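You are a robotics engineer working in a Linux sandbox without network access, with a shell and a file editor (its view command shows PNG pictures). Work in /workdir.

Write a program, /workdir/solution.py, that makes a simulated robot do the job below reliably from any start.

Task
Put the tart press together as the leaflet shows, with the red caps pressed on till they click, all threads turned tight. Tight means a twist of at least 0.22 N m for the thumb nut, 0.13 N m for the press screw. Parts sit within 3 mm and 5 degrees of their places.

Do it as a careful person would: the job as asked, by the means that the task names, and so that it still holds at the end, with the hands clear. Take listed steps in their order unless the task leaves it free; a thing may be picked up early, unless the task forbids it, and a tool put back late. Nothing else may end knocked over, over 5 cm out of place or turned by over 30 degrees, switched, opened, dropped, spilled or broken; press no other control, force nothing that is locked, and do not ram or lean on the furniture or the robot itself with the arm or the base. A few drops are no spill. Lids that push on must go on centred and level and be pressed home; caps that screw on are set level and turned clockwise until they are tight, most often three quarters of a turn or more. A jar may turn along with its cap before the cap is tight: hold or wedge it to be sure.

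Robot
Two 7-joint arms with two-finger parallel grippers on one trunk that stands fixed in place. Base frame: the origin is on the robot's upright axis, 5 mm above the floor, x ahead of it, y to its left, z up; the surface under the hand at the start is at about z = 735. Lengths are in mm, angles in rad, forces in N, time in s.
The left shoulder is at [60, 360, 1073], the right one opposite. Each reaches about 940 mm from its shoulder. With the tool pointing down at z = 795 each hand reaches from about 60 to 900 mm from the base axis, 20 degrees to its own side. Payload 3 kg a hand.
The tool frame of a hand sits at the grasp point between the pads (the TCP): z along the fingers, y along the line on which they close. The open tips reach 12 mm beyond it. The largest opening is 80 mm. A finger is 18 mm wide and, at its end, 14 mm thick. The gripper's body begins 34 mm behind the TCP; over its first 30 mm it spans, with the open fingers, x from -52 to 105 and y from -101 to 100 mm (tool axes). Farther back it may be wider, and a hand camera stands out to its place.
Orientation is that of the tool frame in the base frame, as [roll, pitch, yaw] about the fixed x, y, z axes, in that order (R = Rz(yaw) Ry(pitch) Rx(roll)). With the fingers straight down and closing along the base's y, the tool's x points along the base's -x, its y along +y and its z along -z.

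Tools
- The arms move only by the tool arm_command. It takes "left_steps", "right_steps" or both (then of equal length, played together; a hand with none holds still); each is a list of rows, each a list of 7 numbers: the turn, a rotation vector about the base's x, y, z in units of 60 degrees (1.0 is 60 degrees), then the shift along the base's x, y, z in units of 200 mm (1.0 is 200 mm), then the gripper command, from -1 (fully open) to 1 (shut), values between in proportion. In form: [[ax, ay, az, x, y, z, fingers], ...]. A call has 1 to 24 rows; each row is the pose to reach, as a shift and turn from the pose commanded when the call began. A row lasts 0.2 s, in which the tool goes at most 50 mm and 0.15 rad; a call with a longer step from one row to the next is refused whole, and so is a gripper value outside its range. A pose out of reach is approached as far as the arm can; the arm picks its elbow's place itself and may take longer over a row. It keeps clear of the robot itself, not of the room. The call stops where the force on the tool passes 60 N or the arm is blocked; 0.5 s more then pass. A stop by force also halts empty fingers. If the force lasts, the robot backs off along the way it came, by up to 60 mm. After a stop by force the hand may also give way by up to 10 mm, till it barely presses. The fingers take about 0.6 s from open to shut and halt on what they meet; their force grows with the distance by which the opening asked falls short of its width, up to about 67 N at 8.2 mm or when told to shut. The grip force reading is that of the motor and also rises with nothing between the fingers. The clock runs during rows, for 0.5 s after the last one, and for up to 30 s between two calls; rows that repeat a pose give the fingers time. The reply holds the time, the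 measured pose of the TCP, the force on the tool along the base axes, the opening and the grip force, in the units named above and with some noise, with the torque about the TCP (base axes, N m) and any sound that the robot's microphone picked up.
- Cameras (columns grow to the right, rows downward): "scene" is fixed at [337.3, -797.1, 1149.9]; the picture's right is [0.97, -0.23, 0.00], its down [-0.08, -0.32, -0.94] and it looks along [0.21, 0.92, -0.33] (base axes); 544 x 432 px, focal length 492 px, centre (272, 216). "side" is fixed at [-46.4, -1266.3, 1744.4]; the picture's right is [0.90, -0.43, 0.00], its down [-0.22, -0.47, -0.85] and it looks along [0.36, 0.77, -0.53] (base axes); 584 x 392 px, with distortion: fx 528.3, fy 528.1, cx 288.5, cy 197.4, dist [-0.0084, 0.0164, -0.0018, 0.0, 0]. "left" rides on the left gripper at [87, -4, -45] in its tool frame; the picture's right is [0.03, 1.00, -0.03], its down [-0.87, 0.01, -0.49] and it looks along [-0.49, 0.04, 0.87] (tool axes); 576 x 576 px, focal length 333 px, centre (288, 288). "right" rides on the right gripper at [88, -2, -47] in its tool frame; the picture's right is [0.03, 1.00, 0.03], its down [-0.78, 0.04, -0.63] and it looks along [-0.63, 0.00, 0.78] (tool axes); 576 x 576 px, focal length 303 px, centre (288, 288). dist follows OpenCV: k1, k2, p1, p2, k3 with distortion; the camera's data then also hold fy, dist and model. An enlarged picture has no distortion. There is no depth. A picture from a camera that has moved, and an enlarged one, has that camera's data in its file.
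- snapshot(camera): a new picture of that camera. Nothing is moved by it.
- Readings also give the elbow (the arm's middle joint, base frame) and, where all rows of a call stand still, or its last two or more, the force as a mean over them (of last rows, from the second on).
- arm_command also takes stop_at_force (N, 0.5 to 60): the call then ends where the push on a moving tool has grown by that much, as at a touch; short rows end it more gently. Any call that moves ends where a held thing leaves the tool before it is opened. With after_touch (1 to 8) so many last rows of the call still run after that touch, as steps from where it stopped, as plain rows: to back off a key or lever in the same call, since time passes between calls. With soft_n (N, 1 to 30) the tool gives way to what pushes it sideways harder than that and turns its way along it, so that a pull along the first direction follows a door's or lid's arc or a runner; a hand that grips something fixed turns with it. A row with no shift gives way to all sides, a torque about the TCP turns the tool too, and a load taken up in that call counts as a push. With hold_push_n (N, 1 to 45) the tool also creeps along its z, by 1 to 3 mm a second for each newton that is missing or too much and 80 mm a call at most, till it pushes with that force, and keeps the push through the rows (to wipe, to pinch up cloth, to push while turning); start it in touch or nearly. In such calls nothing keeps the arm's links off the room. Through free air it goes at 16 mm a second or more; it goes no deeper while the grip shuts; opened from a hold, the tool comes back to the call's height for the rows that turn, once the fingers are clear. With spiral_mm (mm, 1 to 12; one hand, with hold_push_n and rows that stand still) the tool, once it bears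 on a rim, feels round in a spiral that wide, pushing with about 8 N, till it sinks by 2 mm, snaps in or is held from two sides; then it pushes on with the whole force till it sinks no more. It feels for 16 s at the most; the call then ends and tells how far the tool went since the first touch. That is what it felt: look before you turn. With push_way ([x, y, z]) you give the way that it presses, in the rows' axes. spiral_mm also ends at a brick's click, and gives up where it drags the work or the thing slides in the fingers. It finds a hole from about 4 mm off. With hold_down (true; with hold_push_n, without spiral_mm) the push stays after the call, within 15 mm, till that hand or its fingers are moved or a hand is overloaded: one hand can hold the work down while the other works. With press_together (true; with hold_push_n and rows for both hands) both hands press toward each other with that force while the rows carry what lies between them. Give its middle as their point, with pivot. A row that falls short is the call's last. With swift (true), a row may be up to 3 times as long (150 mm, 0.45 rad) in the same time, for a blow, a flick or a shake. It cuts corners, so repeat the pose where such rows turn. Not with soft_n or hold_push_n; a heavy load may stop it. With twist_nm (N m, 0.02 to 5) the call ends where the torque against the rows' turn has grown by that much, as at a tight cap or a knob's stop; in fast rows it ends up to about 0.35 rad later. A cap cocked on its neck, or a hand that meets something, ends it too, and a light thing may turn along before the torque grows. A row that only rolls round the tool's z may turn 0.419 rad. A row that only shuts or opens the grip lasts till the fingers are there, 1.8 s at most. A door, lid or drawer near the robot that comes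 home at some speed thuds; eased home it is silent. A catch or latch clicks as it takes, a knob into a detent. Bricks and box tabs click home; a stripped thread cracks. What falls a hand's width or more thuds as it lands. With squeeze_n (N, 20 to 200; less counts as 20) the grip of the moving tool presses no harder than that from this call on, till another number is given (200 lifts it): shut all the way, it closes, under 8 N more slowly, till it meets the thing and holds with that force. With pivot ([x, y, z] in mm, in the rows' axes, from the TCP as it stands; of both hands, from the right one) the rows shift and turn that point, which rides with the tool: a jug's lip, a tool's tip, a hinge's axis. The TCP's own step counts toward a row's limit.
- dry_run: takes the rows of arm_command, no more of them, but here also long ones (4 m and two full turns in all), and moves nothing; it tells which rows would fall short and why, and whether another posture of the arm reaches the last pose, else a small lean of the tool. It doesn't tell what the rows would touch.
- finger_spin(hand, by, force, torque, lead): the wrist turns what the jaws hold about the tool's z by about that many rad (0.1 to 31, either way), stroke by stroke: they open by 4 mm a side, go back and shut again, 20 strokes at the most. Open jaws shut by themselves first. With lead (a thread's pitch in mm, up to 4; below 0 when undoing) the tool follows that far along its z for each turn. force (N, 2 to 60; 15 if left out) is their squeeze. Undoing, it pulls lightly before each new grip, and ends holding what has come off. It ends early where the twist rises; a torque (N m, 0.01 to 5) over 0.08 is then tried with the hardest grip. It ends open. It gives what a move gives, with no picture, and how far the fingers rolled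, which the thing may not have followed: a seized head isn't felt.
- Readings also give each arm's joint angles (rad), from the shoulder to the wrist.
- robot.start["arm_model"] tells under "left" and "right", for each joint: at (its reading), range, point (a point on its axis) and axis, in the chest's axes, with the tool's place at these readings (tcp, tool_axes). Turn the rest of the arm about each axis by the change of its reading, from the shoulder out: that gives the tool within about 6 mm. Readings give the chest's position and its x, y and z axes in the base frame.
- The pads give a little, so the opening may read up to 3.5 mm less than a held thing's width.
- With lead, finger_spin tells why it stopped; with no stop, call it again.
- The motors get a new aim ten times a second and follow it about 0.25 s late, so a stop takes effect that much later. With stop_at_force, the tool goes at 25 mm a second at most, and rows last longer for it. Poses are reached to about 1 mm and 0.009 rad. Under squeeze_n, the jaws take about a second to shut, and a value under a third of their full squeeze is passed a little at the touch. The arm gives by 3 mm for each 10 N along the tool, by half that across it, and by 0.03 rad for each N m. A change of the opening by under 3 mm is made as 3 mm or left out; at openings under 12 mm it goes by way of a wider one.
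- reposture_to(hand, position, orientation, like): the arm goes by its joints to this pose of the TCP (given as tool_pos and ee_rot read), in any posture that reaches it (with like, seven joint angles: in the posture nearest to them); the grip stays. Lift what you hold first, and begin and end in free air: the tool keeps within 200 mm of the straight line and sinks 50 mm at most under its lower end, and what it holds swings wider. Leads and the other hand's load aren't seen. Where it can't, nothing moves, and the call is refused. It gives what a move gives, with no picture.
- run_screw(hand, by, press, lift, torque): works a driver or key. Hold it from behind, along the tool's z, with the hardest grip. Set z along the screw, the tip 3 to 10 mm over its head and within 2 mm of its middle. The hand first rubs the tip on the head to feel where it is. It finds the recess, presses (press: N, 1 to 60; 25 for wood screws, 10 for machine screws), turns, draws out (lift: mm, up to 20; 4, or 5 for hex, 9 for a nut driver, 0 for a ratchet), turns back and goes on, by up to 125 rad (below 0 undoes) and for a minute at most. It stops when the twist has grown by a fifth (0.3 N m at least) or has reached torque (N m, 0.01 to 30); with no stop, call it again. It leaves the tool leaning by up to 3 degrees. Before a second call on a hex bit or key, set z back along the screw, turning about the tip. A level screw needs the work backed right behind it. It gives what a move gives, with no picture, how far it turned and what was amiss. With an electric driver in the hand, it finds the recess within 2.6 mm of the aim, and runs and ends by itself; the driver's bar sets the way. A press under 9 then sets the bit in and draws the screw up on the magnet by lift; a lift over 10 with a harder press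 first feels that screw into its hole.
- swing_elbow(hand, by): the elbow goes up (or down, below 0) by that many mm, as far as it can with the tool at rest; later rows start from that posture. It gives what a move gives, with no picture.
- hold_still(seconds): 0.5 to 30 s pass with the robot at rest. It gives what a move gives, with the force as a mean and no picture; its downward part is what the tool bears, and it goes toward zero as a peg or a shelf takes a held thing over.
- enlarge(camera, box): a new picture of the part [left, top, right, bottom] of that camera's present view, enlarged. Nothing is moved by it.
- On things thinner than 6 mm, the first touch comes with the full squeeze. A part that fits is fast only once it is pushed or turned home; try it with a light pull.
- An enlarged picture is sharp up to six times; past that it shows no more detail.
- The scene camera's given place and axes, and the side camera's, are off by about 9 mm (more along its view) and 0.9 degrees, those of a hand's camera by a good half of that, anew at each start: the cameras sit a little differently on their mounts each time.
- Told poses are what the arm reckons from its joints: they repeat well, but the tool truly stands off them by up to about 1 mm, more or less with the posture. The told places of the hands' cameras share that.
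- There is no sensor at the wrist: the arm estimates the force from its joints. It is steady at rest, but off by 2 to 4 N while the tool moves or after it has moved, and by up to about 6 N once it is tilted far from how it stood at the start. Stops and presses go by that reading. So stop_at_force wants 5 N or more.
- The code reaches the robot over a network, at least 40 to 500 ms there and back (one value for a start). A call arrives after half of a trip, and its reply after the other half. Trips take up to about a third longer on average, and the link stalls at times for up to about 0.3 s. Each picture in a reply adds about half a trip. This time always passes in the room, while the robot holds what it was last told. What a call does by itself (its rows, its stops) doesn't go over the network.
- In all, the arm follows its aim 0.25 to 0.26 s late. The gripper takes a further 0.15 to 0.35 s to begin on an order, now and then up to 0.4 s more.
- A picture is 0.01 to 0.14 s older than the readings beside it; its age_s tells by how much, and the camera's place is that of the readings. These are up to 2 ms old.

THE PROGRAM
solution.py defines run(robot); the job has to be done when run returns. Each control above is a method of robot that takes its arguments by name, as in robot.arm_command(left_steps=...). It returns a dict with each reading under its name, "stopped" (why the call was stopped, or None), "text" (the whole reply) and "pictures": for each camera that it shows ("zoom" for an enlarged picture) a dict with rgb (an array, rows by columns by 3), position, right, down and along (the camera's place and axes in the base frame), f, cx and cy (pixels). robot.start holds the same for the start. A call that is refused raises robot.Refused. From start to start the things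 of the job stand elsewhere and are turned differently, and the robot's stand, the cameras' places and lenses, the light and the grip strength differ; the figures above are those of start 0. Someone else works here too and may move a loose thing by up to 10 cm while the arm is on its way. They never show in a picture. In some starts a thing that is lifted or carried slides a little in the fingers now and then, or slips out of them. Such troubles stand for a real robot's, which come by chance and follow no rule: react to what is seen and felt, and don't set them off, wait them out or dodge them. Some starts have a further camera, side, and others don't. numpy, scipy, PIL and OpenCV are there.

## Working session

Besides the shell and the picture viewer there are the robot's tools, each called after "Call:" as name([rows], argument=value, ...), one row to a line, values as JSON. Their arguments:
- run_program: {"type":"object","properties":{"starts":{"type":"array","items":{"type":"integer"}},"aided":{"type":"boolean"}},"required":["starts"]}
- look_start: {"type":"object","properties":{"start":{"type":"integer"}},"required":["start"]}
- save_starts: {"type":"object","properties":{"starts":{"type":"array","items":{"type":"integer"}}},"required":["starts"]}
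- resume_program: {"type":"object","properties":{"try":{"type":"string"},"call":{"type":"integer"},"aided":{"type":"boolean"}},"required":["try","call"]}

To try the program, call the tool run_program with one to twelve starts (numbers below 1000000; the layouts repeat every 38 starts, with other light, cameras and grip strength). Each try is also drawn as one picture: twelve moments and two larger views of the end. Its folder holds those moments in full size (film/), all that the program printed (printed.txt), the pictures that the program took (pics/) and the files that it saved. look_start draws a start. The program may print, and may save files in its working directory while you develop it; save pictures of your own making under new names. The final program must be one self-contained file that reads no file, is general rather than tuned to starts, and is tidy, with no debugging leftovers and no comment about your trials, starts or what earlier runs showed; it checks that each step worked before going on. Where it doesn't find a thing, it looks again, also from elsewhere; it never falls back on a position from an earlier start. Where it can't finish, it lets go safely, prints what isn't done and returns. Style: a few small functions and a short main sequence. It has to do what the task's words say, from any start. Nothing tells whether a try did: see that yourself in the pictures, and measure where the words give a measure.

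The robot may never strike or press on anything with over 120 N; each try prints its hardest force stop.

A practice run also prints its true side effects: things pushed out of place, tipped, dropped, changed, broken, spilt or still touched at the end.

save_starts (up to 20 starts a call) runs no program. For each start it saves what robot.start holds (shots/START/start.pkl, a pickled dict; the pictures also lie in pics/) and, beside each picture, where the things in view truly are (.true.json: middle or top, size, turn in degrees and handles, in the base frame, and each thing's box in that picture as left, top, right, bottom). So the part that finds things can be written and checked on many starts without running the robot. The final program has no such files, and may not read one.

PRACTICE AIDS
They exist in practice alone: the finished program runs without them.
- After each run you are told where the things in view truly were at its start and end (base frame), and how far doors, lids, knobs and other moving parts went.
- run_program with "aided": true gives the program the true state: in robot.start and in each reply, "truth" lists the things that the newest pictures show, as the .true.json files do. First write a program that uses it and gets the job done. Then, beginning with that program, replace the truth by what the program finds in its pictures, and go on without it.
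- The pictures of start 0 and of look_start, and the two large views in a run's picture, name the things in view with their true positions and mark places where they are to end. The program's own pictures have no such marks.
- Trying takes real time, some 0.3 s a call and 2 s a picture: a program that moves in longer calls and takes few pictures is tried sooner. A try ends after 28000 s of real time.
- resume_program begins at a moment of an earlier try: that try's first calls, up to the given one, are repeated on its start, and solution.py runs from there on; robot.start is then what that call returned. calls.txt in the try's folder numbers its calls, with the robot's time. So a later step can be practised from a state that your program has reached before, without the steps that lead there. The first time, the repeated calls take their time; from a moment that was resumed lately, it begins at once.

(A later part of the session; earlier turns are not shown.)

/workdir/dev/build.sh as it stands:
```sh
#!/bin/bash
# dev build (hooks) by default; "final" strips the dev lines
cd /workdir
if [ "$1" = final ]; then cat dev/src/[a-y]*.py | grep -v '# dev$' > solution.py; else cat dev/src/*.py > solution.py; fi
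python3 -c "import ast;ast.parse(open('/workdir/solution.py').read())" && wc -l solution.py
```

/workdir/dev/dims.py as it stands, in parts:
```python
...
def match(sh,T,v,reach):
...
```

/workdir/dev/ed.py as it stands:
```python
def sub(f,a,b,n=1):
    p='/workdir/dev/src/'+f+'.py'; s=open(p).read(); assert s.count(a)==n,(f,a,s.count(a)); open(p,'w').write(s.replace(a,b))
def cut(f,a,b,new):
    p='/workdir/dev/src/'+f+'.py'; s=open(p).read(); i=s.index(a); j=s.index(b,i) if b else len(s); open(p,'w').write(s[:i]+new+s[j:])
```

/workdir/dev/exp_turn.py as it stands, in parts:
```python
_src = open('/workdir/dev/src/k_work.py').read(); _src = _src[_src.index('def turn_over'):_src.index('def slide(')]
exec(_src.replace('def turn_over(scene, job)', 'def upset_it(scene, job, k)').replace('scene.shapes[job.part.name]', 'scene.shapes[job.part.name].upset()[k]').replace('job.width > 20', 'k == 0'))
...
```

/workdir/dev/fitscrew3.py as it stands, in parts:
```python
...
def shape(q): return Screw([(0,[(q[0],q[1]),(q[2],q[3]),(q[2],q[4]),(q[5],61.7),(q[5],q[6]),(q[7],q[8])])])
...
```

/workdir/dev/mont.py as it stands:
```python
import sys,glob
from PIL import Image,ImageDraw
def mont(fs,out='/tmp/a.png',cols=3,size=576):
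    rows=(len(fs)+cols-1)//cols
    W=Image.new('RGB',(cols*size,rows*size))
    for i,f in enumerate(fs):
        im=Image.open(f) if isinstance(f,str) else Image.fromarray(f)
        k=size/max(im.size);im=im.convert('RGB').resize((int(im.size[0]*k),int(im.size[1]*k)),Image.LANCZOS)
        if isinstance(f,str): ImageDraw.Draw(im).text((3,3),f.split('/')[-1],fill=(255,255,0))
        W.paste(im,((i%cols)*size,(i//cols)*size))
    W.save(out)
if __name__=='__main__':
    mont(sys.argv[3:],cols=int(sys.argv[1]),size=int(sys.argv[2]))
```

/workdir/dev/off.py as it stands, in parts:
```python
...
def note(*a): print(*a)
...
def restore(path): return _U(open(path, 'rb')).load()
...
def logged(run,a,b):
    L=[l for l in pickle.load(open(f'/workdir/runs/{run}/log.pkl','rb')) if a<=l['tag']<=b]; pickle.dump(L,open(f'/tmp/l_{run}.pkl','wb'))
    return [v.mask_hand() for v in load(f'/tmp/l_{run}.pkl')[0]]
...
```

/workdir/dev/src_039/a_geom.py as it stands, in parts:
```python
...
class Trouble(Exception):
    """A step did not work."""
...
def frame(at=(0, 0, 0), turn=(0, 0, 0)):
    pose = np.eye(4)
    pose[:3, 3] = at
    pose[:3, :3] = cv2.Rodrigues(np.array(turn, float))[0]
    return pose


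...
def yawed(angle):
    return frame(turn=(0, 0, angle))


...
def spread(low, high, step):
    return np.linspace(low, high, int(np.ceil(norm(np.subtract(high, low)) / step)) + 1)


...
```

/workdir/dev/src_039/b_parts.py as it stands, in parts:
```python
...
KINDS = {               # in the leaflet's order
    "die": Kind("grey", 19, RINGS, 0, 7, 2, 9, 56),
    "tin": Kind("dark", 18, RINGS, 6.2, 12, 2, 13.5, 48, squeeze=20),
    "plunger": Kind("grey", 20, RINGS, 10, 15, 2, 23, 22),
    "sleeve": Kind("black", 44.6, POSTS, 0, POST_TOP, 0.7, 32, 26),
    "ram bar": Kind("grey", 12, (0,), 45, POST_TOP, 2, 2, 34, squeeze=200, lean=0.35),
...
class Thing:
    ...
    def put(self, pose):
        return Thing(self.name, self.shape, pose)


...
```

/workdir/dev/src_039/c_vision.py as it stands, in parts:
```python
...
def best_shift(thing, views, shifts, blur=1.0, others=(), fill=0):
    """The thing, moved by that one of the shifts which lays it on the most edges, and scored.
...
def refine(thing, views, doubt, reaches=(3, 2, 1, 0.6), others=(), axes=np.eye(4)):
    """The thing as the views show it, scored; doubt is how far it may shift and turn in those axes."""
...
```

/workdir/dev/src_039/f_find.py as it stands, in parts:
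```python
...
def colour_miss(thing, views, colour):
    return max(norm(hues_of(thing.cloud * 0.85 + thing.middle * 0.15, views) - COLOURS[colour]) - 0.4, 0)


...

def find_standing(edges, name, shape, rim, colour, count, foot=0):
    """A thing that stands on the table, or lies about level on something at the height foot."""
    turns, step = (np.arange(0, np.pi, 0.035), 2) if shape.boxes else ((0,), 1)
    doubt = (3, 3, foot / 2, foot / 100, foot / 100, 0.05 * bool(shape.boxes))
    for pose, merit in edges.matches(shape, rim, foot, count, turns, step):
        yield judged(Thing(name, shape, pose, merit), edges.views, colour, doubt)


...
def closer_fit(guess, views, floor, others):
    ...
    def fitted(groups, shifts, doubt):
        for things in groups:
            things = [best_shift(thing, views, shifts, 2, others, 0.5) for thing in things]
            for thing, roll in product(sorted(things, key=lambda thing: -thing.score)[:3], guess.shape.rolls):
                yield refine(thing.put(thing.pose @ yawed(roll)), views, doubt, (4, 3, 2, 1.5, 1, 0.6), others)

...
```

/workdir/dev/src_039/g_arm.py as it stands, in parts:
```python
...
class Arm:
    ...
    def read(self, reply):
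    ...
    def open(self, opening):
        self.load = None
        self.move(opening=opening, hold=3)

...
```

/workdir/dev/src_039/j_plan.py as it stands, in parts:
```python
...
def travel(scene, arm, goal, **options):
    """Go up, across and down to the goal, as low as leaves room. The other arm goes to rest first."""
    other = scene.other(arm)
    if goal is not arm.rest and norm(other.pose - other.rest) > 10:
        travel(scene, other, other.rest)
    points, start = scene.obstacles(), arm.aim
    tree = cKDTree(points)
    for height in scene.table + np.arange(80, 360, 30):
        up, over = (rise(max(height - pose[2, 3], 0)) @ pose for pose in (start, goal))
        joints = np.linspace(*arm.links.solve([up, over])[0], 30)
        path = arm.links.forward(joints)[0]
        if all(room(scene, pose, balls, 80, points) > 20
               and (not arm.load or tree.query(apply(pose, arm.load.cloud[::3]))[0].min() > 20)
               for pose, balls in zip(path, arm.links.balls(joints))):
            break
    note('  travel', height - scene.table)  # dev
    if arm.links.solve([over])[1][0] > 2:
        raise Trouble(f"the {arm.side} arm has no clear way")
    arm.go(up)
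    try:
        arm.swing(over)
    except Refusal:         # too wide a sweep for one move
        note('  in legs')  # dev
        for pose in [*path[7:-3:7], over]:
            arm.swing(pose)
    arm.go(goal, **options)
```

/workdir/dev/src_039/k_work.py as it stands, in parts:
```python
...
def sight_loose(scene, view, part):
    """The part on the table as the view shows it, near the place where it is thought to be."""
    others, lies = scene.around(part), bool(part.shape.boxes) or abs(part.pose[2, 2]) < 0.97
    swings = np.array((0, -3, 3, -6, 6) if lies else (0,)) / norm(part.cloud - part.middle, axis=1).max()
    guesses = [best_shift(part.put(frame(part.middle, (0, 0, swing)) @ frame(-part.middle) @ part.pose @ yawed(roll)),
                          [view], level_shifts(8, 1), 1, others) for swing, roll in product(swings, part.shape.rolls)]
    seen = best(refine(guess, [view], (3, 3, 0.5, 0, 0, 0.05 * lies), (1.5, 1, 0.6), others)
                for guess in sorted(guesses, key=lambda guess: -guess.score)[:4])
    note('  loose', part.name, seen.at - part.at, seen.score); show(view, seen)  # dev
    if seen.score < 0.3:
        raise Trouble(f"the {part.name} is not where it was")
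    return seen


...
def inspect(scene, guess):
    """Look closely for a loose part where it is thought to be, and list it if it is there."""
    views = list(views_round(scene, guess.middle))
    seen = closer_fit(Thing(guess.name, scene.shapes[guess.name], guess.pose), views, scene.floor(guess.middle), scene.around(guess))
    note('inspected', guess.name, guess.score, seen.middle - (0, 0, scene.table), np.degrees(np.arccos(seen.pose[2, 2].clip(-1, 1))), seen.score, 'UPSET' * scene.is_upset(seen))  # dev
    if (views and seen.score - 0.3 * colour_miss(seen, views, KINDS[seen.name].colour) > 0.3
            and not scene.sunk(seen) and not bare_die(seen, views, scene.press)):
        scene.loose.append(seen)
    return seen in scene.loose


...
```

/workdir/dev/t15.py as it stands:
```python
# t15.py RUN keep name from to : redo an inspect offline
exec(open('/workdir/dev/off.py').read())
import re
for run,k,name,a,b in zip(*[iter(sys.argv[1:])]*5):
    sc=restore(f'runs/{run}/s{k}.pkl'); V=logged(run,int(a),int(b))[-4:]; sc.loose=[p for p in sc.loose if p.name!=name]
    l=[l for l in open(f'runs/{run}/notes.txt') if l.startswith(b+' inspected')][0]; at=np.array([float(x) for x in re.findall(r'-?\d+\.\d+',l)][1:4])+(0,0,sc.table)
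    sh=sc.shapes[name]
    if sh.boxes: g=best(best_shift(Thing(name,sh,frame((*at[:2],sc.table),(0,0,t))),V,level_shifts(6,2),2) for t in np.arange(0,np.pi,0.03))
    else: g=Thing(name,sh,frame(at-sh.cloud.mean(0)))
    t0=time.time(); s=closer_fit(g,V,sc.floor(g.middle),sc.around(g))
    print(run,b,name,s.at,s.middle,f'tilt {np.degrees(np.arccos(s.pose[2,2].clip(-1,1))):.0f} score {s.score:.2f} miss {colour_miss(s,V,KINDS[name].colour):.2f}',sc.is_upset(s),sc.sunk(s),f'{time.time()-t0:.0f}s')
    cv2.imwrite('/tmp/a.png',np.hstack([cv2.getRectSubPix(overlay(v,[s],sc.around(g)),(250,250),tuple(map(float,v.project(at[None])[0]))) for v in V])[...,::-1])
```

```bash
cd /workdir; python3 - <<'E'
exec(open('dev/ed.py').read())
sub('j_plan.py','np.arange(80, 360, 30)','np.arange(140, 360, 30)')
sub('f_find.py','''def find_standing(edges''','''def lengthwise(thing, views, others):
    """A bar, moved along itself to where its ends and holes fit as well as its sides."""
    return best_shift(thing, views, spread(-110, 110, 1)[:, None] * thing.pose[:3, 0], 1.5, others) if thing.shape.boxes else thing


def find_standing(edges''')
sub('f_find.py','''                yield refine(thing.put(thing.pose @ yawed(roll)), views, doubt, (4, 3, 2, 1.5, 1, 0.6), others)''',
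'''                thing = lengthwise(thing.put(thing.pose @ yawed(roll)), views, others)
                yield refine(thing, views, doubt, (4, 3, 2, 1.5, 1, 0.6), others)''')
sub('k_work.py','''    if seen.score < 0.3:
        raise Trouble(f"the {part.name} is not where it was")''','''    if seen.shape.boxes: note('   along', norm(lengthwise(seen, [view], others).at - seen.at))  # dev
    if seen.score < 0.3 or norm(lengthwise(seen, [view], others).at - seen.at) > 6:
        raise Trouble(f"the {part.name} is not where it was")''')
E
cat dev/src/b_parts.py | sed -n 1,85p; sed -n 70,100p dev/off.py
```

```text
# ---------------------------------------------------------------- the parts, at scale 1

POST_X, RING_X, POST_TOP, PLATE = 105, 48, 122, 20
SLAB = ((-125, -17, 0), (125, 17, 12))
SHAPES = {
    "base": Shape(pair(RING_X, [(34, 0), (34, 7)])
                  + pair(POST_X, [(5.9, 0), (5.9, 101.6), (4, 101.6), (4, 120.3), (3, POST_TOP)]),
                  pair(RING_X, [(28.8, 0), (28.8, 3.8), (30, 7)]), [((-144.3, -49.5, -PLATE), (144.3, 49.5, 0))]),
    "die": Shape([(0, [(27.9, 0), (27.9, 19)])], [(0, [(17.3, 6.2), (22.7, 19)])]),
    "tin": Shape([(0, [(17.1, 0), (23.8, 18)])], [(0, [(16.7, 2.8), (23, 18)])]),
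    "plunger": Shape([(0, [(15.3, 0), (22.5, 20), (11, 20), (11, 36), (4.95, 36), (4.95, 56.7), (3, 59.2)])]),
    "sleeve": Shape([(0, [(12.95, 0), (12.95, 44.6)])], [(0, [(6.5, 0), (6.5, 44.6)])]),
    "ram bar": Bar([], pair(POST_X, [(9.8, 0), (9.8, 11), (10.8, 12)])
                   + pair(RING_X, [(5.5, 0), (5.5, 11), (6.5, 12)])
                   + [(0, [(7.4, 0), (7.4, 11), (8.4, 12)])], [SLAB]),
    "bush": Shape([(0, [(8.9, 0), (8.9, 11.2), (13.4, 11.2), (13.4, 20.8)])], [(0, [(6.5, 0), (6.5, 20.8)])]),
    "cap": Shape([(0, [(10.95, 0), (10.95, 15), (8, 18)])], [(0, [(5.7, 0), (5, 11)])]),
    "pad": Shape([(0, [(7, 0), (7, 8), (11.95, 8), (11.95, 17), (11, 18)])]),
    "bridge": Bar([(0, [(13.9, 12), (13.9, 15.5)])],
                  pair(POST_X, [(4.5, 0), (4.5, 11), (5.5, 12)]) + [(0, [(7, 0), (7, 14.5), (8.3, 15.5)])], [SLAB]),
    "nut": Shape([(0, [(8.2, 0), (8.2, 5.5), (15.3, 5.5), (15.3, 16)])], [(0, [(4.4, 0), (4.4, 16)])]),
    "screw": Screw([(0, [(3.3, 0), (6.1, 2), (6.1, 56), (24.5, 61.2), (24.5, 73.7), (11.7, 76)])]),
}


@dataclass
class Kind:
    colour: str
    rim: float          # height of its clearest level edge
    seats: tuple        # x of its seats on the base
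    level: float        # height of its seats over the plate
    entry: float        # height over the plate at which it can first touch
    play: float         # how far off it may be, and still find its way in
    tips: float         # height of the fingertips on the part
    width: float        # its width there
    proud: float = 0    # how far it stands over its seat till it is pressed or turned home
    lead: float = 0     # of its thread
    tight: float = 0    # N m
    squeeze: float = 40
    lean: float = 0     # of the hand on it


RINGS, POSTS = (-RING_X, RING_X), (-POST_X, POST_X)
KINDS = {               # in the leaflet's order
    "die": Kind("grey", 19, RINGS, 0, 7, 2, 9, 56),
    "tin": Kind("dark", 18, RINGS, 6.2, 12, 2, 13.5, 48, squeeze=20),
    "plunger": Kind("grey", 20, RINGS, 10, 15, 2, 23, 22),
    "sleeve": Kind("black", 44.6, POSTS, 0, POST_TOP, 0.7, 32, 26),
    "ram bar": Kind("grey", 12, (0,), 45, POST_TOP, 2, 2, 34, squeeze=200, lean=0.35),
    "bush": Kind("brass", 20.8, POSTS, 46, POST_TOP, 0.7, 11, 27, proud=7),
    "cap": Kind("red", 15, RINGS, 57.5, 68, 1.2, 4, 22, proud=2, squeeze=200),
    "pad": Kind("blue", 17, (0,), 49, 57, 1, 9.5, 24, proud=1),
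    "bridge": Kind("green", 12, (0,), 101, POST_TOP, 1, 2, 34, squeeze=200),
    "nut": Kind("dark", 16, POSTS, 113, POST_TOP, 0.8, 4, 31, proud=8, lead=1.25, tight=0.22),
    "screw": Kind("black", 73.7, (0,), 69.3, 119, 2, 59, 48, proud=41, lead=10, tight=0.13, squeeze=30, lean=-0.55),
}


@dataclass(eq=False)
class Thing:
    name: str
    shape: Shape
    pose: np.ndarray
    score: float = 0.0

    @property
    def at(self):
        return self.pose[:3, 3]

    @property
    def cloud(self):
        return apply(self.pose, self.shape.cloud)

    @property
    def middle(self):
        return self.cloud.mean(0)

    def put(self, pose):
        return Thing(self.name, self.shape, pose)


def clouds(things):
    return np.vstack([np.zeros(3), *(thing.cloud for thing in things)])


def topview(sc,extra=(),k=0.5):
    im=np.full((int(800*k),int(1300*k),3),255,'u1')
    def px(p): return np.c_[(680-p[:,1])*k,(1050-p[:,0])*k].astype(int)
    for u in px(clouds(sc.clutter)): cv2.circle(im,tuple(u),1,(255,150,0),-1)
    for t,c in [(sc.leaflet,(200,200,200))]+[(t,(0,150,0)) for t in sc.press]+[(t,(0,0,255)) for t in sc.loose]+[(t,(255,0,0)) for t in extra]:
        for u in px(t.cloud): cv2.circle(im,tuple(u),1,c,-1)
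    for t in sc.loose: cv2.putText(im,t.name[:3],tuple(px(t.at[None])[0]+(6,-6)),0,0.35,(0,0,0))
    cv2.line(im,*map(tuple,px(apply(sc.wall,np.array([[-400,0,0],[400,0,0.]])))),(0,0,0))
    return im
def why(sc,arm,pose,width,but=None):
    boxes=hand_boxes(width+SLACK); out=[]; balls=arm.links.balls(arm.links.solve([pose])[0])[0]
    for t in [sc.leaflet,*sc.press,*sc.loose,*sc.clutter]:
        if t is but or not len(t.cloud): continue
        near=apply(inv(pose),t.cloud)[:,None]
        g=np.maximum(boxes[:,0]-near,near-boxes[:,1]); g=(norm(np.maximum(g,0),axis=2)+np.minimum(g.max(2),0)).min(0)
        if cdist(balls,t.cloud).min()<66: out.append(f'{t.name}/ball{cdist(balls,t.cloud).min(1).argmin()}:{cdist(balls,t.cloud).min()-62:.0f}')
        out+=[f"{t.name}/{'pad f2 f3 pad f2 f3 palm body back cam boom wrist'.split()[k]}:{g[k]:.0f}" for k in np.where(g<4)[0]]
    return f'strain {arm.links.solve([pose,rise(120)@pose])[1]} '+' '.join(out)

def built_to(sc,upto):
    for name in list(KINDS)[:list(KINDS).index(upto)]:
        sc.loose=[p for p in sc.loose if p.name!=name]
        for x in sc.free_seats(name): sc.placed.append(Thing(name,sc.shapes[name],inv(sc.base.pose)@sc.seat(name,x)))
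    return sc
def ortho(V,level,low=(280,-620),high=(990,640),k=1.0):
    cells=grid(np.arange(high[0],low[0],-1/k),np.arange(high[1],low[1],-1/k),[level])[:,:,0].astype('f4'); bw=np.zeros(cells.shape[:2]); im=np.zeros(cells.shape,'u1')
    for v in V:
        px=v.project(cells); w=sample(v.open,px)/norm(cells-v.camera[:3,3],axis=2); m=w>bw; bw[m]=w[m]; im[m]=sample(v.rgb,px)[m]
    return im
def mark(im,things,high=(990,640),k=1.0,col=(255,0,255)):
    for t in things:Traceback (most recent call last):
  File "<stdin>", line 2, in <module>
  File "<string>", line 2, in sub
FileNotFoundError: [Errno 2] No such file or directory: '/workdir/dev/src/j_plan.py.py'
```

```bash
cd /workdir; python3 - <<'E'
exec(open('dev/ed.py').read())
sub('j_plan','np.arange(80, 360, 30)','np.arange(140, 360, 30)')
sub('f_find','''def find_standing(edges''','''def lengthwise(thing, views, others):
    """A bar, moved along itself to where its ends and holes fit as well as its sides."""
    return best_shift(thing, views, spread(-110, 110, 1)[:, None] * thing.pose[:3, 0], 1.5, others) if thing.shape.boxes else thing


def find_standing(edges''')
sub('f_find','''                yield refine(thing.put(thing.pose @ yawed(roll)), views, doubt, (4, 3, 2, 1.5, 1, 0.6), others)''',
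'''                rolled = lengthwise(thing.put(thing.pose @ yawed(roll)), views, others)
                yield refine(rolled, views, doubt, (4, 3, 2, 1.5, 1, 0.6), others)''')
sub('k_work','''    if seen.score < 0.3:
        raise Trouble(f"the {part.name} is not where it was")''','''    if seen.shape.boxes: note('   along', norm(lengthwise(seen, [view], others).at - seen.at))  # dev
    if seen.score < 0.3 or norm(lengthwise(seen, [view], others).at - seen.at) > 6:
        raise Trouble(f"the {part.name} is not where it was")''')
sub('k_work','''    if (views and seen.score - 0.3 * colour_miss(seen, views, KINDS[seen.name].colour) > 0.3
''','''    if (views and seen.score - 0.3 * colour_miss(seen, views, KINDS[seen.name].colour) > (0.45 if seen.shape.boxes else 0.3)
''')
E
sed -n 100,130p dev/off.py
cat > dev/t17.py <<'E'
# lengthwise check on all logged sight_loose views of bars
exec(open('/workdir/dev/off.py').read())
import re,os
def note(*a): pass
for run in sys.argv[1:]:
    ks=sorted(int(os.path.basename(f)[1:-4]) for f in glob.glob(f'runs/{run}/s*.pkl'))
    for l in open(f'runs/{run}/notes.txt'):
        m=re.match(r'(\d+)   loose (ram bar|bridge) .* (\S+)$',l.strip())
        if not m or float(m[3])<0.4: continue
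        n=int(m[1]); sc=restore(f'runs/{run}/s{max(k for k in ks if k<n):03d}.pkl'); v=logged(run,n-1,n)[-1]
        p=[t for t in sc.loose if t.name==m[2]][0]; out=[]
        for d in (0,15,-15,40,-40,90,-90):
            q=p.put(p.pose@frame((d,0,0))); sc.loose=[t for t in sc.loose if t.name!=m[2]]+[q]
            try: s=sight_loose(sc,v,q); out.append(f'{s.score:.2f}')
            except Trouble: out.append('--')
        print(run,n,m[2],m[3],*out)
E
OMP_NUM_THREADS=1 python3 dev/t15.py 039_start14 772 bridge 780 797; OMP_NUM_THREADS=1 timeout 500 python3 dev/t17.py 039_start11 039_start13 039_start14 039_start15 039_start16 036_start12 036_start23 036_start10
```

```text
    for t in things:
        u=((np.array(high)-t.cloud[:,:2])*k)[:,::-1].astype('i4'); cv2.polylines(im,[cv2.convexHull(u)],True,col,1)
        cv2.putText(im,f'{t.name[:3]}{np.degrees(np.arccos(t.pose[2,2].clip(-1,1))):.0f} {t.score:.2f}',(int(u[:,0].min()),int(u[:,1].min())-3),0,0.42,(255,255,255),1,cv2.LINE_AA)
    return im
def second(st,run='034'):
    A=load(f'runs/{run}_start{st}/log.pkl')[0]; k=[int(l.split()[0]) for l in open(f'runs/{run}_start{st}/notes.txt') if '== keep' in l][1]
    return A[:7]+A[10:17],[v.mask_hand() for v in A if v.tag>k][:14],[v.mask_hand() for v in A if v.tag>k][14:]
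def logged(run,a,b):
    L=[l for l in pickle.load(open(f'/workdir/runs/{run}/log.pkl','rb')) if a<=l['tag']<=b]; pickle.dump(L,open(f'/tmp/l_{run}.pkl','wb'))
    return [v.mask_hand() for v in load(f'/tmp/l_{run}.pkl')[0]]
def keeps(run): return [(int(l.split()[0]),l.split()[3]) for l in open(f'/workdir/runs/{run}/notes.txt') if '== keep' in l]
   sides [np.float64(886.0028063964843), np.float64(635.2256545562744), np.float64(-132.58310651016234)]
039_start14 797 bridge [758.23 -66.49 747.76] [758.23 -66.49 754.93] tilt 0 score 0.80 miss 0.00 False False 23s
039_start11 265 ram bar 0.83 0.83 -- -- -- -- -- --
039_start11 510 bridge 0.80 0.80 -- -- -- -- -- --
039_start11 544 bridge 0.87 0.87 -- -- -- -- -- --
039_start13 354 ram bar 0.84 0.84 -- -- -- -- -- --
039_start13 387 ram bar 0.89 0.89 -- -- -- -- -- --
039_start13 852 bridge 0.88 0.88 -- -- -- -- -- --
039_start13 885 bridge 0.86 0.86 -- -- -- -- -- --
039_start14 282 ram bar 0.77 0.77 -- -- -- -- -- --
039_start14 316 ram bar 0.78 0.78 -- -- -- -- -- --
039_start14 560 bridge 0.86 0.86 -- -- -- -- -- --
039_start14 590 bridge 0.87 0.87 -- -- -- -- -- --
039_start14 668 bridge 0.85 0.85 -- -- -- -- -- --
039_start14 698 bridge 0.88 0.88 -- -- -- -- -- --
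039_start15 289 ram bar 0.82 0.82 -- -- -- -- -- --
039_start15 318 ram bar 0.83 0.83 -- -- -- -- -- --
039_start15 535 bridge 0.81 0.81 -- -- -- -- -- --
039_start15 566 bridge 0.86 0.86 -- -- -- -- -- --
039_start16 258 ram bar 0.78 0.78 -- -- -- -- -- --
039_start16 288 ram bar 0.85 0.85 -- -- -- -- -- --
039_start16 498 bridge 0.87 0.87 -- 0.46 -- -- -- --
039_start16 528 bridge 0.86 0.86 -- -- -- -- -- --
036_start12 350 ram bar 0.76 0.76 -- -- -- -- -- --
036_start12 380 ram bar 0.86 0.86 -- -- -- -- -- --
036_start12 651 bridge 0.86 0.86 -- -- -- -- -- --
036_start12 685 bridge 0.88 0.88 -- -- -- -- -- --
036_start23 255 ram bar 0.67 0.67 -- 0.31 -- -- -- --
036_start23 289 ram bar 0.82 0.82 -- -- -- -- -- --
036_start23 729 bridge 0.89 0.89 -- -- -- -- -- --
036_start10 364 ram bar 0.71 0.71 -- -- -- -- -- --
036_start10 398 ram bar 0.91 0.91 -- -- -- -- -- --
036_start10 757 bridge 0.86 0.86 -- -- -- -- -- --
036_start10 839 bridge 0.59 0.59 -- -- -- -- -- --
036_start10 998 bridge 0.61 0.61 -- -- -- -- -- --
036_start10 1157 bridge 0.61 0.61 -- -- -- -- -- --
```

```bash
cd /workdir; python3 - <<'E'
exec(open('dev/ed.py').read())
sub('k_work','.at - seen.at) > 6:','.at - seen.at) > 3:')
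E
rm -f dev/resume.txt; dev/build.sh; python3 -c "import solution"; cp -r dev/src dev/src_040; df -h . | tail -1
```

```text
1810 solution.py
/dev/vda        252G  8.5G   73G  11% /
```

Call:
run_program(starts=[17,18,19,20,21], aided=true)

```text
start 17: the program ran to its end; ended at 2667 s after 1175 calls; force stops 0; side effects: none; picture: runs/040_start17/film.png
truly, at the start (base frame, mm): press die middle [746.0, -252.0, 757.0], turned -94.0 degrees; fluted tart tin middle [410.0, -50.0, 756.0], turned -52.0 degrees; press plunger middle [536.0, -234.0, 776.0], turned 75.0 degrees; stop sleeve middle [593.0, 302.0, 769.0], turned 117.0 degrees; guide bush middle [776.0, -80.0, 758.0], turned 94.0 degrees; press die middle [708.0, 481.0, 757.0], turned 88.0 degrees; fluted tart tin middle [542.0, 293.0, 756.0], turned 30.0 degrees; press plunger middle [805.0, 368.0, 776.0], turned 110.0 degrees; stop sleeve middle [625.0, -96.0, 769.0], turned -129.0 degrees; guide bush middle [492.0, 173.0, 758.0], turned 52.0 degrees; ram bar middle [675.0, 82.0, 753.0], turned -95.0 degrees; thrust pad middle [718.0, -125.0, 756.0], turned -10.0 degrees; press bridge middle [767.0, 125.0, 755.0], turned 84.0 degrees; plunger cap middle [418.0, -222.0, 756.0], turned -53.0 degrees; thumb nut middle [669.0, 378.0, 755.0], turned 11.0 degrees; plunger cap middle [508.0, 60.0, 756.0], turned 176.0 degrees
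truly, at the end (base frame, mm): press die middle [593.0, 123.0, 776.0], turned -148.0 degrees; fluted tart tin middle [588.0, 32.0, 781.0], turned 4.0 degrees; press plunger middle [588.0, 33.0, 803.0], turned -169.0 degrees; stop sleeve middle [585.0, -21.0, 788.0], turned 145.0 degrees; guide bush middle [597.0, 177.0, 820.0], turned 97.0 degrees; press die middle [587.0, 32.0, 776.0], turned 144.0 degrees; fluted tart tin middle [593.0, 123.0, 781.0], turned -34.0 degrees; press plunger middle [594.0, 123.0, 803.0], turned -119.0 degrees; stop sleeve middle [597.0, 176.0, 788.0], turned -33.0 degrees; guide bush middle [584.0, -21.0, 820.0], turned 52.0 degrees; ram bar middle [591.0, 78.0, 815.0], turned -94.0 degrees; thrust pad middle [590.0, 78.0, 821.0], turned 41.0 degrees; press bridge middle [590.0, 78.0, 869.0], turned 86.0 degrees; plunger cap middle [594.0, 123.0, 829.0], turned -113.0 degrees; thumb nut middle [584.0, -22.0, 880.0], turned 100.0 degrees; plunger cap middle [588.0, 33.0, 829.0], turned -88.0 degrees
Looking again: the plunger is not where it was.
Looking again: the plunger slipped out of the fingers.
Looking again: the plunger slipped out of the fingers.
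Looking again: the screw is not where it was.
The tart press is put together.

start 18: the program ran to its end; ended at 2043 s after 1087 calls; force stops 1, the hardest at 69 N; side effects: none; picture: runs/040_start18/film.png
truly, at the start (base frame, mm): press die middle [400.0, -178.0, 743.0], turned 170.0 degrees; fluted tart tin middle [829.0, -340.0, 742.0], turned 70.0 degrees; press plunger middle [713.0, -201.0, 762.0], turned -166.0 degrees; stop sleeve middle [595.0, 331.0, 755.0], turned 123.0 degrees; guide bush middle [490.0, 218.0, 744.0], turned -27.0 degrees; press die middle [754.0, -374.0, 743.0], turned 153.0 degrees; fluted tart tin middle [632.0, 200.0, 742.0], turned -16.0 degrees; press plunger middle [598.0, 250.0, 762.0], turned 12.0 degrees; stop sleeve middle [433.0, -116.0, 755.0], turned 124.0 degrees; guide bush middle [544.0, -333.0, 744.0], turned 155.0 degrees; ram bar middle [716.0, 142.0, 740.0], turned 78.0 degrees; thrust pad middle [748.0, -275.0, 742.0], turned 68.0 degrees; press bridge middle [772.0, -54.0, 741.0], turned -85.0 degrees; plunger cap middle [348.0, -157.0, 742.0], turned -47.0 degrees; thumb nut middle [463.0, -50.0, 741.0], turned -30.0 degrees; plunger cap middle [806.0, 317.0, 742.0], turned -168.0 degrees
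truly, at the end (base frame, mm): press die middle [583.0, 10.0, 762.0], turned 101.0 degrees; fluted tart tin middle [583.0, 10.0, 767.0], turned -19.0 degrees; press plunger middle [577.0, -80.0, 789.0], turned -112.0 degrees; stop sleeve middle [586.0, 64.0, 774.0], turned 124.0 degrees; guide bush middle [587.0, 64.0, 806.0], turned -67.0 degrees; press die middle [576.0, -80.0, 762.0], turned -151.0 degrees; fluted tart tin middle [576.0, -80.0, 767.0], turned 53.0 degrees; press plunger middle [583.0, 11.0, 789.0], turned -117.0 degrees; stop sleeve middle [572.0, -133.0, 774.0], turned 118.0 degrees; guide bush middle [572.0, -133.0, 806.0], turned 146.0 degrees; ram bar middle [580.0, -34.0, 801.0], turned 86.0 degrees; thrust pad middle [579.0, -34.0, 807.0], turned 118.0 degrees; press bridge middle [579.0, -35.0, 854.0], turned -94.0 degrees; plunger cap middle [583.0, 11.0, 815.0], turned -130.0 degrees; thumb nut middle [572.0, -133.0, 865.0], turned -10.0 degrees; plunger cap middle [577.0, -80.0, 815.0], turned -117.0 degrees
Looking again: the plunger is not where it was.
Looking again: the left arm did not get where it was sent.
The tart press is put together.

start 19: the program ran to its end; ended at 2438 s after 1244 calls; force stops 0; side effects: none; picture: runs/040_start19/film.png
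truly, at the start (base frame, mm): press die middle [563.0, 424.0, 741.0], turned 44.0 degrees; fluted tart tin middle [675.0, 295.0, 740.0], turned -33.0 degrees; press plunger middle [666.0, -174.0, 759.0], turned 68.0 degrees; stop sleeve middle [517.0, 35.0, 753.0], turned -25.0 degrees; guide bush middle [471.0, 6.0, 742.0], turned -47.0 degrees; press die middle [452.0, 68.0, 741.0], turned -175.0 degrees; fluted tart tin middle [707.0, 439.0, 740.0], turned 59.0 degrees; press plunger middle [776.0, 446.0, 759.0], turned 38.0 degrees; stop sleeve middle [587.0, 246.0, 753.0], turned -168.0 degrees; guide bush middle [778.0, 212.0, 742.0], turned -14.0 degrees; ram bar middle [687.0, 67.0, 737.0], turned -78.0 degrees; thrust pad middle [750.0, -355.0, 740.0], turned -153.0 degrees; press bridge middle [787.0, 35.0, 739.0], turned -73.0 degrees; plunger cap middle [816.0, -172.0, 740.0], turned 160.0 degrees; thumb nut middle [700.0, -229.0, 739.0], turned -21.0 degrees; plunger cap middle [607.0, -304.0, 740.0], turned 104.0 degrees
truly, at the end (base frame, mm): press die middle [587.0, 96.0, 759.0], turned -8.0 degrees; fluted tart tin middle [587.0, 96.0, 764.0], turned -89.0 degrees; press plunger middle [594.0, 7.0, 786.0], turned 177.0 degrees; stop sleeve middle [596.0, -46.0, 771.0], turned -27.0 degrees; guide bush middle [596.0, -46.0, 803.0], turned -48.0 degrees; press die middle [593.0, 7.0, 759.0], turned -92.0 degrees; fluted tart tin middle [593.0, 7.0, 764.0], turned 123.0 degrees; press plunger middle [588.0, 96.0, 786.0], turned -19.0 degrees; stop sleeve middle [584.0, 148.0, 771.0], turned -135.0 degrees; guide bush middle [584.0, 149.0, 803.0], turned -16.0 degrees; ram bar middle [590.0, 51.0, 798.0], turned 94.0 degrees; thrust pad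 middle [590.0, 52.0, 804.0], turned 137.0 degrees; press bridge middle [590.0, 52.0, 851.0], turned -86.0 degrees; plunger cap middle [594.0, 7.0, 812.0], turned -141.0 degrees; thumb nut middle [584.0, 149.0, 862.0], turned -18.0 degrees; plunger cap middle [588.0, 96.0, 812.0], turned -103.0 degrees
Looking again: the plunger slipped out of the fingers.
Looking again: the bush does not go in.
Looking again: the pad slipped out of the fingers.
Looking again: the screw slipped out of the fingers.
The tart press is put together.

start 20: the program ran to its end; ended at 2142 s after 850 calls; force stops 0; side effects: none; picture: runs/040_start20/film.png
truly, at the start (base frame, mm): press die middle [819.0, 367.0, 757.0], turned -41.0 degrees; fluted tart tin middle [543.0, -194.0, 757.0], turned 107.0 degrees; press plunger middle [408.0, 303.0, 777.0], turned 28.0 degrees; stop sleeve middle [530.0, 34.0, 770.0], turned 179.0 degrees; guide bush middle [526.0, -55.0, 758.0], turned -120.0 degrees; press die middle [769.0, 6.0, 757.0], turned -9.0 degrees; fluted tart tin middle [462.0, -63.0, 757.0], turned 8.0 degrees; press plunger middle [583.0, 348.0, 777.0], turned 129.0 degrees; stop sleeve middle [721.0, -105.0, 770.0], turned -25.0 degrees; guide bush middle [676.0, 353.0, 758.0], turned -41.0 degrees; ram bar middle [696.0, 62.0, 754.0], turned -100.0 degrees; thrust pad middle [427.0, 128.0, 757.0], turned -109.0 degrees; press bridge middle [822.0, 200.0, 756.0], turned 82.0 degrees; plunger cap middle [723.0, -169.0, 757.0], turned 62.0 degrees; thumb nut middle [488.0, 366.0, 756.0], turned 122.0 degrees; plunger cap middle [789.0, -264.0, 757.0], turned 35.0 degrees
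truly, at the end (base frame, mm): press die middle [618.0, 36.0, 777.0], turned 43.0 degrees; fluted tart tin middle [619.0, 37.0, 783.0], turned 161.0 degrees; press plunger middle [629.0, 132.0, 806.0], turned -38.0 degrees; stop sleeve middle [612.0, -20.0, 790.0], turned 176.0 degrees; guide bush middle [612.0, -20.0, 824.0], turned -132.0 degrees; press die middle [628.0, 132.0, 777.0], turned -75.0 degrees; fluted tart tin middle [628.0, 132.0, 783.0], turned -59.0 degrees; press plunger middle [619.0, 37.0, 806.0], turned -177.0 degrees; stop sleeve middle [635.0, 188.0, 790.0], turned -19.0 degrees; guide bush middle [634.0, 187.0, 824.0], turned -43.0 degrees; ram bar middle [623.0, 84.0, 818.0], turned -96.0 degrees; thrust pad middle [623.0, 84.0, 825.0], turned -65.0 degrees; press bridge middle [623.0, 85.0, 875.0], turned -96.0 degrees; plunger cap middle [619.0, 37.0, 834.0], turned 105.0 degrees; thumb nut middle [634.0, 187.0, 887.0], turned -12.0 degrees; plunger cap middle [629.0, 132.0, 834.0], turned 84.0 degrees
The tart press is put together.

start 21: the program ran to its end; ended at 2536 s after 1234 calls; force stops 0; side effects: none; picture: runs/040_start21/film.png
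truly, at the start (base frame, mm): press die middle [491.0, 65.0, 752.0], turned 116.0 degrees; fluted tart tin middle [549.0, 280.0, 751.0], turned -75.0 degrees; press plunger middle [483.0, -355.0, 770.0], turned -95.0 degrees; stop sleeve middle [781.0, -205.0, 764.0], turned -20.0 degrees; guide bush middle [546.0, -150.0, 752.0], turned -6.0 degrees; press die middle [453.0, -255.0, 752.0], turned 95.0 degrees; fluted tart tin middle [789.0, -269.0, 751.0], turned 67.0 degrees; press plunger middle [741.0, 317.0, 770.0], turned -141.0 degrees; stop sleeve middle [611.0, 183.0, 764.0], turned 102.0 degrees; guide bush middle [775.0, 257.0, 752.0], turned 82.0 degrees; ram bar middle [778.0, -40.0, 748.0], turned 91.0 degrees; thrust pad middle [774.0, -399.0, 751.0], turned 126.0 degrees; press bridge middle [687.0, -126.0, 750.0], turned 85.0 degrees; plunger cap middle [787.0, 187.0, 751.0], turned 166.0 degrees; thumb nut middle [461.0, 227.0, 750.0], turned -59.0 degrees; plunger cap middle [378.0, -210.0, 751.0], turned -7.0 degrees
truly, at the end (base frame, mm): press die middle [613.0, -66.0, 770.0], turned 173.0 degrees; fluted tart tin middle [613.0, -66.0, 775.0], turned -19.0 degrees; press plunger middle [618.0, 23.0, 797.0], turned -40.0 degrees; stop sleeve middle [610.0, -118.0, 782.0], turned -16.0 degrees; guide bush middle [611.0, -119.0, 814.0], turned 7.0 degrees; press die middle [618.0, 24.0, 770.0], turned -8.0 degrees; fluted tart tin middle [618.0, 23.0, 775.0], turned 149.0 degrees; press plunger middle [614.0, -66.0, 797.0], turned -83.0 degrees; stop sleeve middle [620.0, 77.0, 782.0], turned 133.0 degrees; guide bush middle [621.0, 77.0, 814.0], turned 80.0 degrees; ram bar middle [616.0, -21.0, 809.0], turned -93.0 degrees; thrust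 pad middle [615.0, -21.0, 815.0], turned 178.0 degrees; press bridge middle [616.0, -21.0, 862.0], turned 87.0 degrees; plunger cap middle [618.0, 23.0, 824.0], turned 109.0 degrees; thumb nut middle [610.0, -119.0, 873.0], turned -107.0 degrees; plunger cap middle [614.0, -66.0, 823.0], turned 45.0 degrees
Looking again: the die is not between the fingers.
Looking again: the cap is not home.
Looking again: the cap is not home.
Looking again: the robot refused a move: row 1 steps farther than a row can; nothing moved.
The tart press is put together.
```

```bash
cd /workdir; f=runs/040_start18/notes.txt; n=$(grep -n "did not get" $f | head -1 | cut -d: -f1); sed -n "$((n-14)),$((n+4))p" $f | cut -c1-200; echo; f=runs/040_start21/notes.txt; n=$(grep -n "refused" $f | head -1 | cut -d: -f1); sed -n "$((n-10)),$((n+2))p" $f | cut -c1-200
```

```text
301   gripped -0.86 [0.30 2.20 1.60]
302   travel 200.00
306   held plunger [0.61 0.13 -0.16] [0.28 13.11 -0.01] 0.68 0.68 
306   base [-0.32 0.02 -0.29] 1.99 0.55
309   down plunger [0.00 0.00] [0.34 0.01 0.31] [0.20 1.40 2.60]
311   travel 140.00
315   base [0.21 1.03 0.39] 1.85 0.73
315   seated plunger [-0.26 -0.26 0.81] [6.98 -3.31] 0.67
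315 == keep sleeve sim 514.10 real 425.42
315 mount sleeve left 4.45 [595.30 330.97 732.91] [-1.00 -0.00 0.00] [587.39 63.65 836.41] [-1.00 -0.01 0.00]
315   travel 140.00
317    * reposture_to {'stopped (left hand)': 'the force on the tool passed its limit at 69 N (the readings are from after the stop); the commanded pose is now the measured one'}
317    move left [-2.70 -280.87 -0.59] [21.07 -36.67 1733.15] [0.30 -5.40 0.50]
317   posture [0.61 0.47 -0.10 1.97 0.12 0.68 -1.30] ([[ 0.14  0.28 -0.08  2.27  0.04  0.59  0.02]] [0.00])
317   TROUBLE the left arm did not get where it was sent
318   travel 170.00
322   travel 140.00
326   travel 140.00
330   travel 140.00

913   travel 140.00
918    * finger_spin {'fingers rolled': 12.008, 'strokes': 5}
918   spin 6.45 12.01 False [0.49 0.45 4.71] [-0.21 -0.24 0.10]
922    * finger_spin {'fingers rolled': 12.008, 'strokes': 5}
922   spin 4.23 12.01 False [0.39 0.45 1.71] [-0.21 -0.32 0.00]
926    * finger_spin {'fingers rolled': 7.138, 'strokes': 4}
926   spin stop it turns too hard, or the strokes slip, at about 0.48 N m
926   spin 2.01 7.14 True [0.49 0.35 0.51] [-0.02 -0.25 -0.03]
928    * arm_command {'left hand out of reach, approached as far as the arm can': 'row 5 (row 5: joint 7 at its end (1 is at the shoulder); short by 0.0 mm and 0.087 rad)'}
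928    move left [0.14 0.87 0.16] [-0.22 -4.60 -2209.30] [1.20 -0.20 -0.70]
929   TROUBLE the robot refused a move: row 1 steps farther than a row can; nothing moved
930   travel 140.00
933   travel 140.00
```

```bash
cd /workdir; f=runs/040_start21/notes.txt; n=$(grep -n "keep cap" $f | head -1 | cut -d: -f1); m=$(grep -n "keep pad" $f | head -1 | cut -d: -f1); sed -n "${n},${m}p" $f | grep -v "travel\|posture\| base " | cut -c1-150; n=$(grep -n "not between" $f | head -1 | cut -d: -f1); sed -n "$((n-5)),$((n+8))p" $f | grep -v "travel\|posture" | cut -c1-150
```

```text
536 == keep cap sim 846.40 real 702.26
536 mount cap left 2.90 [786.80 186.53 742.26] [-1.00 -0.00 -0.00] [616.93 23.23 830.30] [-0.53 0.85 -0.00]
543   loose cap [0.60 0.22 -0.04] 0.85
546   held cap [-0.13 0.20 -0.14] [0.03 2.89 0.00] 0.71 0.74 
547   gripped -0.95 [1.70 -0.80 0.50]
552   held cap [-0.05 -0.09 0.21] [-0.06 3.08 0.00] 0.71 0.77 
555   down cap [0.00 0.00] [0.29 -0.36 1.09] [-0.30 -0.10 1.40]
561   seated cap [-0.11 0.00 1.60] [-2.49 -1.69] 0.74
569   pressed cap 35 [1.33 -1.44 2.09] [-0.50 0.00 4.60]
571   pressed cap 45 [3.63 -2.84 2.09] [-0.60 2.30 5.80]
572    move left [-0.42 -4.02 1.80] [12.59 -2.02 -3.38] [-0.10 0.30 1.80]
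573   pressed cap 52 [5.13 -2.64 1.89] [-0.90 -0.10 6.90]
579   seated cap [-0.12 0.04 1.21] [-4.04 -3.42] 0.69
579   TROUBLE the cap is not home
628 loose 6 ((blo 634 -413 0.57) (scr 614 -287 1.66) (nut 460 226 1.30) (cap 377 -210 1.30) (nut 542 -48 1.33) (pad 772 -398 1.35) (bri 685 -126 1.23)
628 == keep cap sim 970.90 real 815.67
635   seated cap [-0.11 -0.03 1.33] [-5.92 -4.07] 0.72
643   pressed cap 35 [4.07 -1.92 1.80] [0.30 0.10 4.60]
645   pressed cap 45 [4.47 -2.02 1.80] [-0.30 0.90 3.90]
647   pressed cap 52 [4.67 -1.62 1.80] [-0.70 1.80 5.40]
650    move left [-0.63 -3.28 2.06] [12.59 -3.01 -2.28] [0.20 -0.20 -1.30]
653   seated cap [-0.05 -0.09 1.84] [-7.73 -4.81] 0.69
653   TROUBLE the cap is not home
702 loose 6 ((blo 634 -412 0.56) (scr 614 -287 1.66) (nut 460 226 1.30) (cap 377 -210 1.30) (nut 542 -48 1.33) (pad 772 -398 1.35) (bri 685 -126 1.23)
702 == keep cap sim 1078.60 real 904.26
709   seated cap [-0.04 -0.16 1.82] [-9.25 -5.77] 0.71
717    * arm_command {'heard': 'snap'}
717   pressed cap 35 [1.79 -1.07 1.82] [0.60 0.70 4.80]
722   seated cap [0.06 -0.26 3.19] [-9.53 -2.89] 0.69
722 == keep cap sim 1113.80 real 928.47
722 move cap right 5.54 [377.10 -210.06 742.26] [-0.97 -0.00 0.23] [461.63 0.00 757.78] [-0.97 -0.00 0.23]
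729   loose cap [1.63 0.14 -0.04] 0.83
732   held cap [-0.23 0.25 -0.22] [0.04 3.03 0.01] 0.75 0.71 
733   gripped -1.25 [1.90 -1.60 1.50]
738   held cap [-0.13 -0.01 0.07] [0.01 -3.24 0.00] 0.78 0.77 
741   set down [0.51 0.42 0.02]
758 inspected cap 0.00 [459.35 0.05 11.21] 0.00 0.80 
758 == keep cap sim 1170.50 real 969.77
758 mount cap left 2.48 [459.35 0.05 742.49] [-1.00 -0.00 -0.00] [612.90 -65.86 829.98] [-0.61 -0.79 0.00]
762   loose cap [0.33 0.06 -0.05] 0.83
765   held cap [-0.12 0.11 0.09] [0.00 3.55 0.00] 0.71 0.74 
766   gripped -1.45 [-1.30 -0.80 1.60]
771   held cap [-0.20 -0.07 0.09] [-0.05 1.31 0.00] 0.74 0.72 
774   down cap [0.00 0.00] [0.46 -0.45 1.02] [0.30 -0.40 0.50]
780   seated cap [-0.24 -0.36 0.63] [3.94 0.60] 0.80
788   pressed cap 35 [0.76 -1.34 2.44] [0.40 -1.00 2.10]
790    * arm_command {'heard': 'snap'}
790   pressed cap 45 [0.96 -0.94 1.14] [-0.30 0.80 1.50]
795   seated cap [-0.27 -0.39 0.07] [7.49 2.24] 0.77
795 == keep pad sim 1225.20 real 1029.35
122 == keep die sim 209.60 real 212.24
122 mount die left 2.68 [419.24 -0.08 742.43] [-1.00 -0.00 0.00] [617.53 23.21 780.85] [-0.45 0.89 -0.00]
126   loose die [0.29 0.18 -0.11] 0.80
129   held die [0.01 0.01 -0.15] [-0.21 10.83 0.00] 0.09 0.14 
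129   TROUBLE the die is not between the fingers
142 inspected die 0.77 [428.41 15.87 5.07] 100.90 0.08 
```

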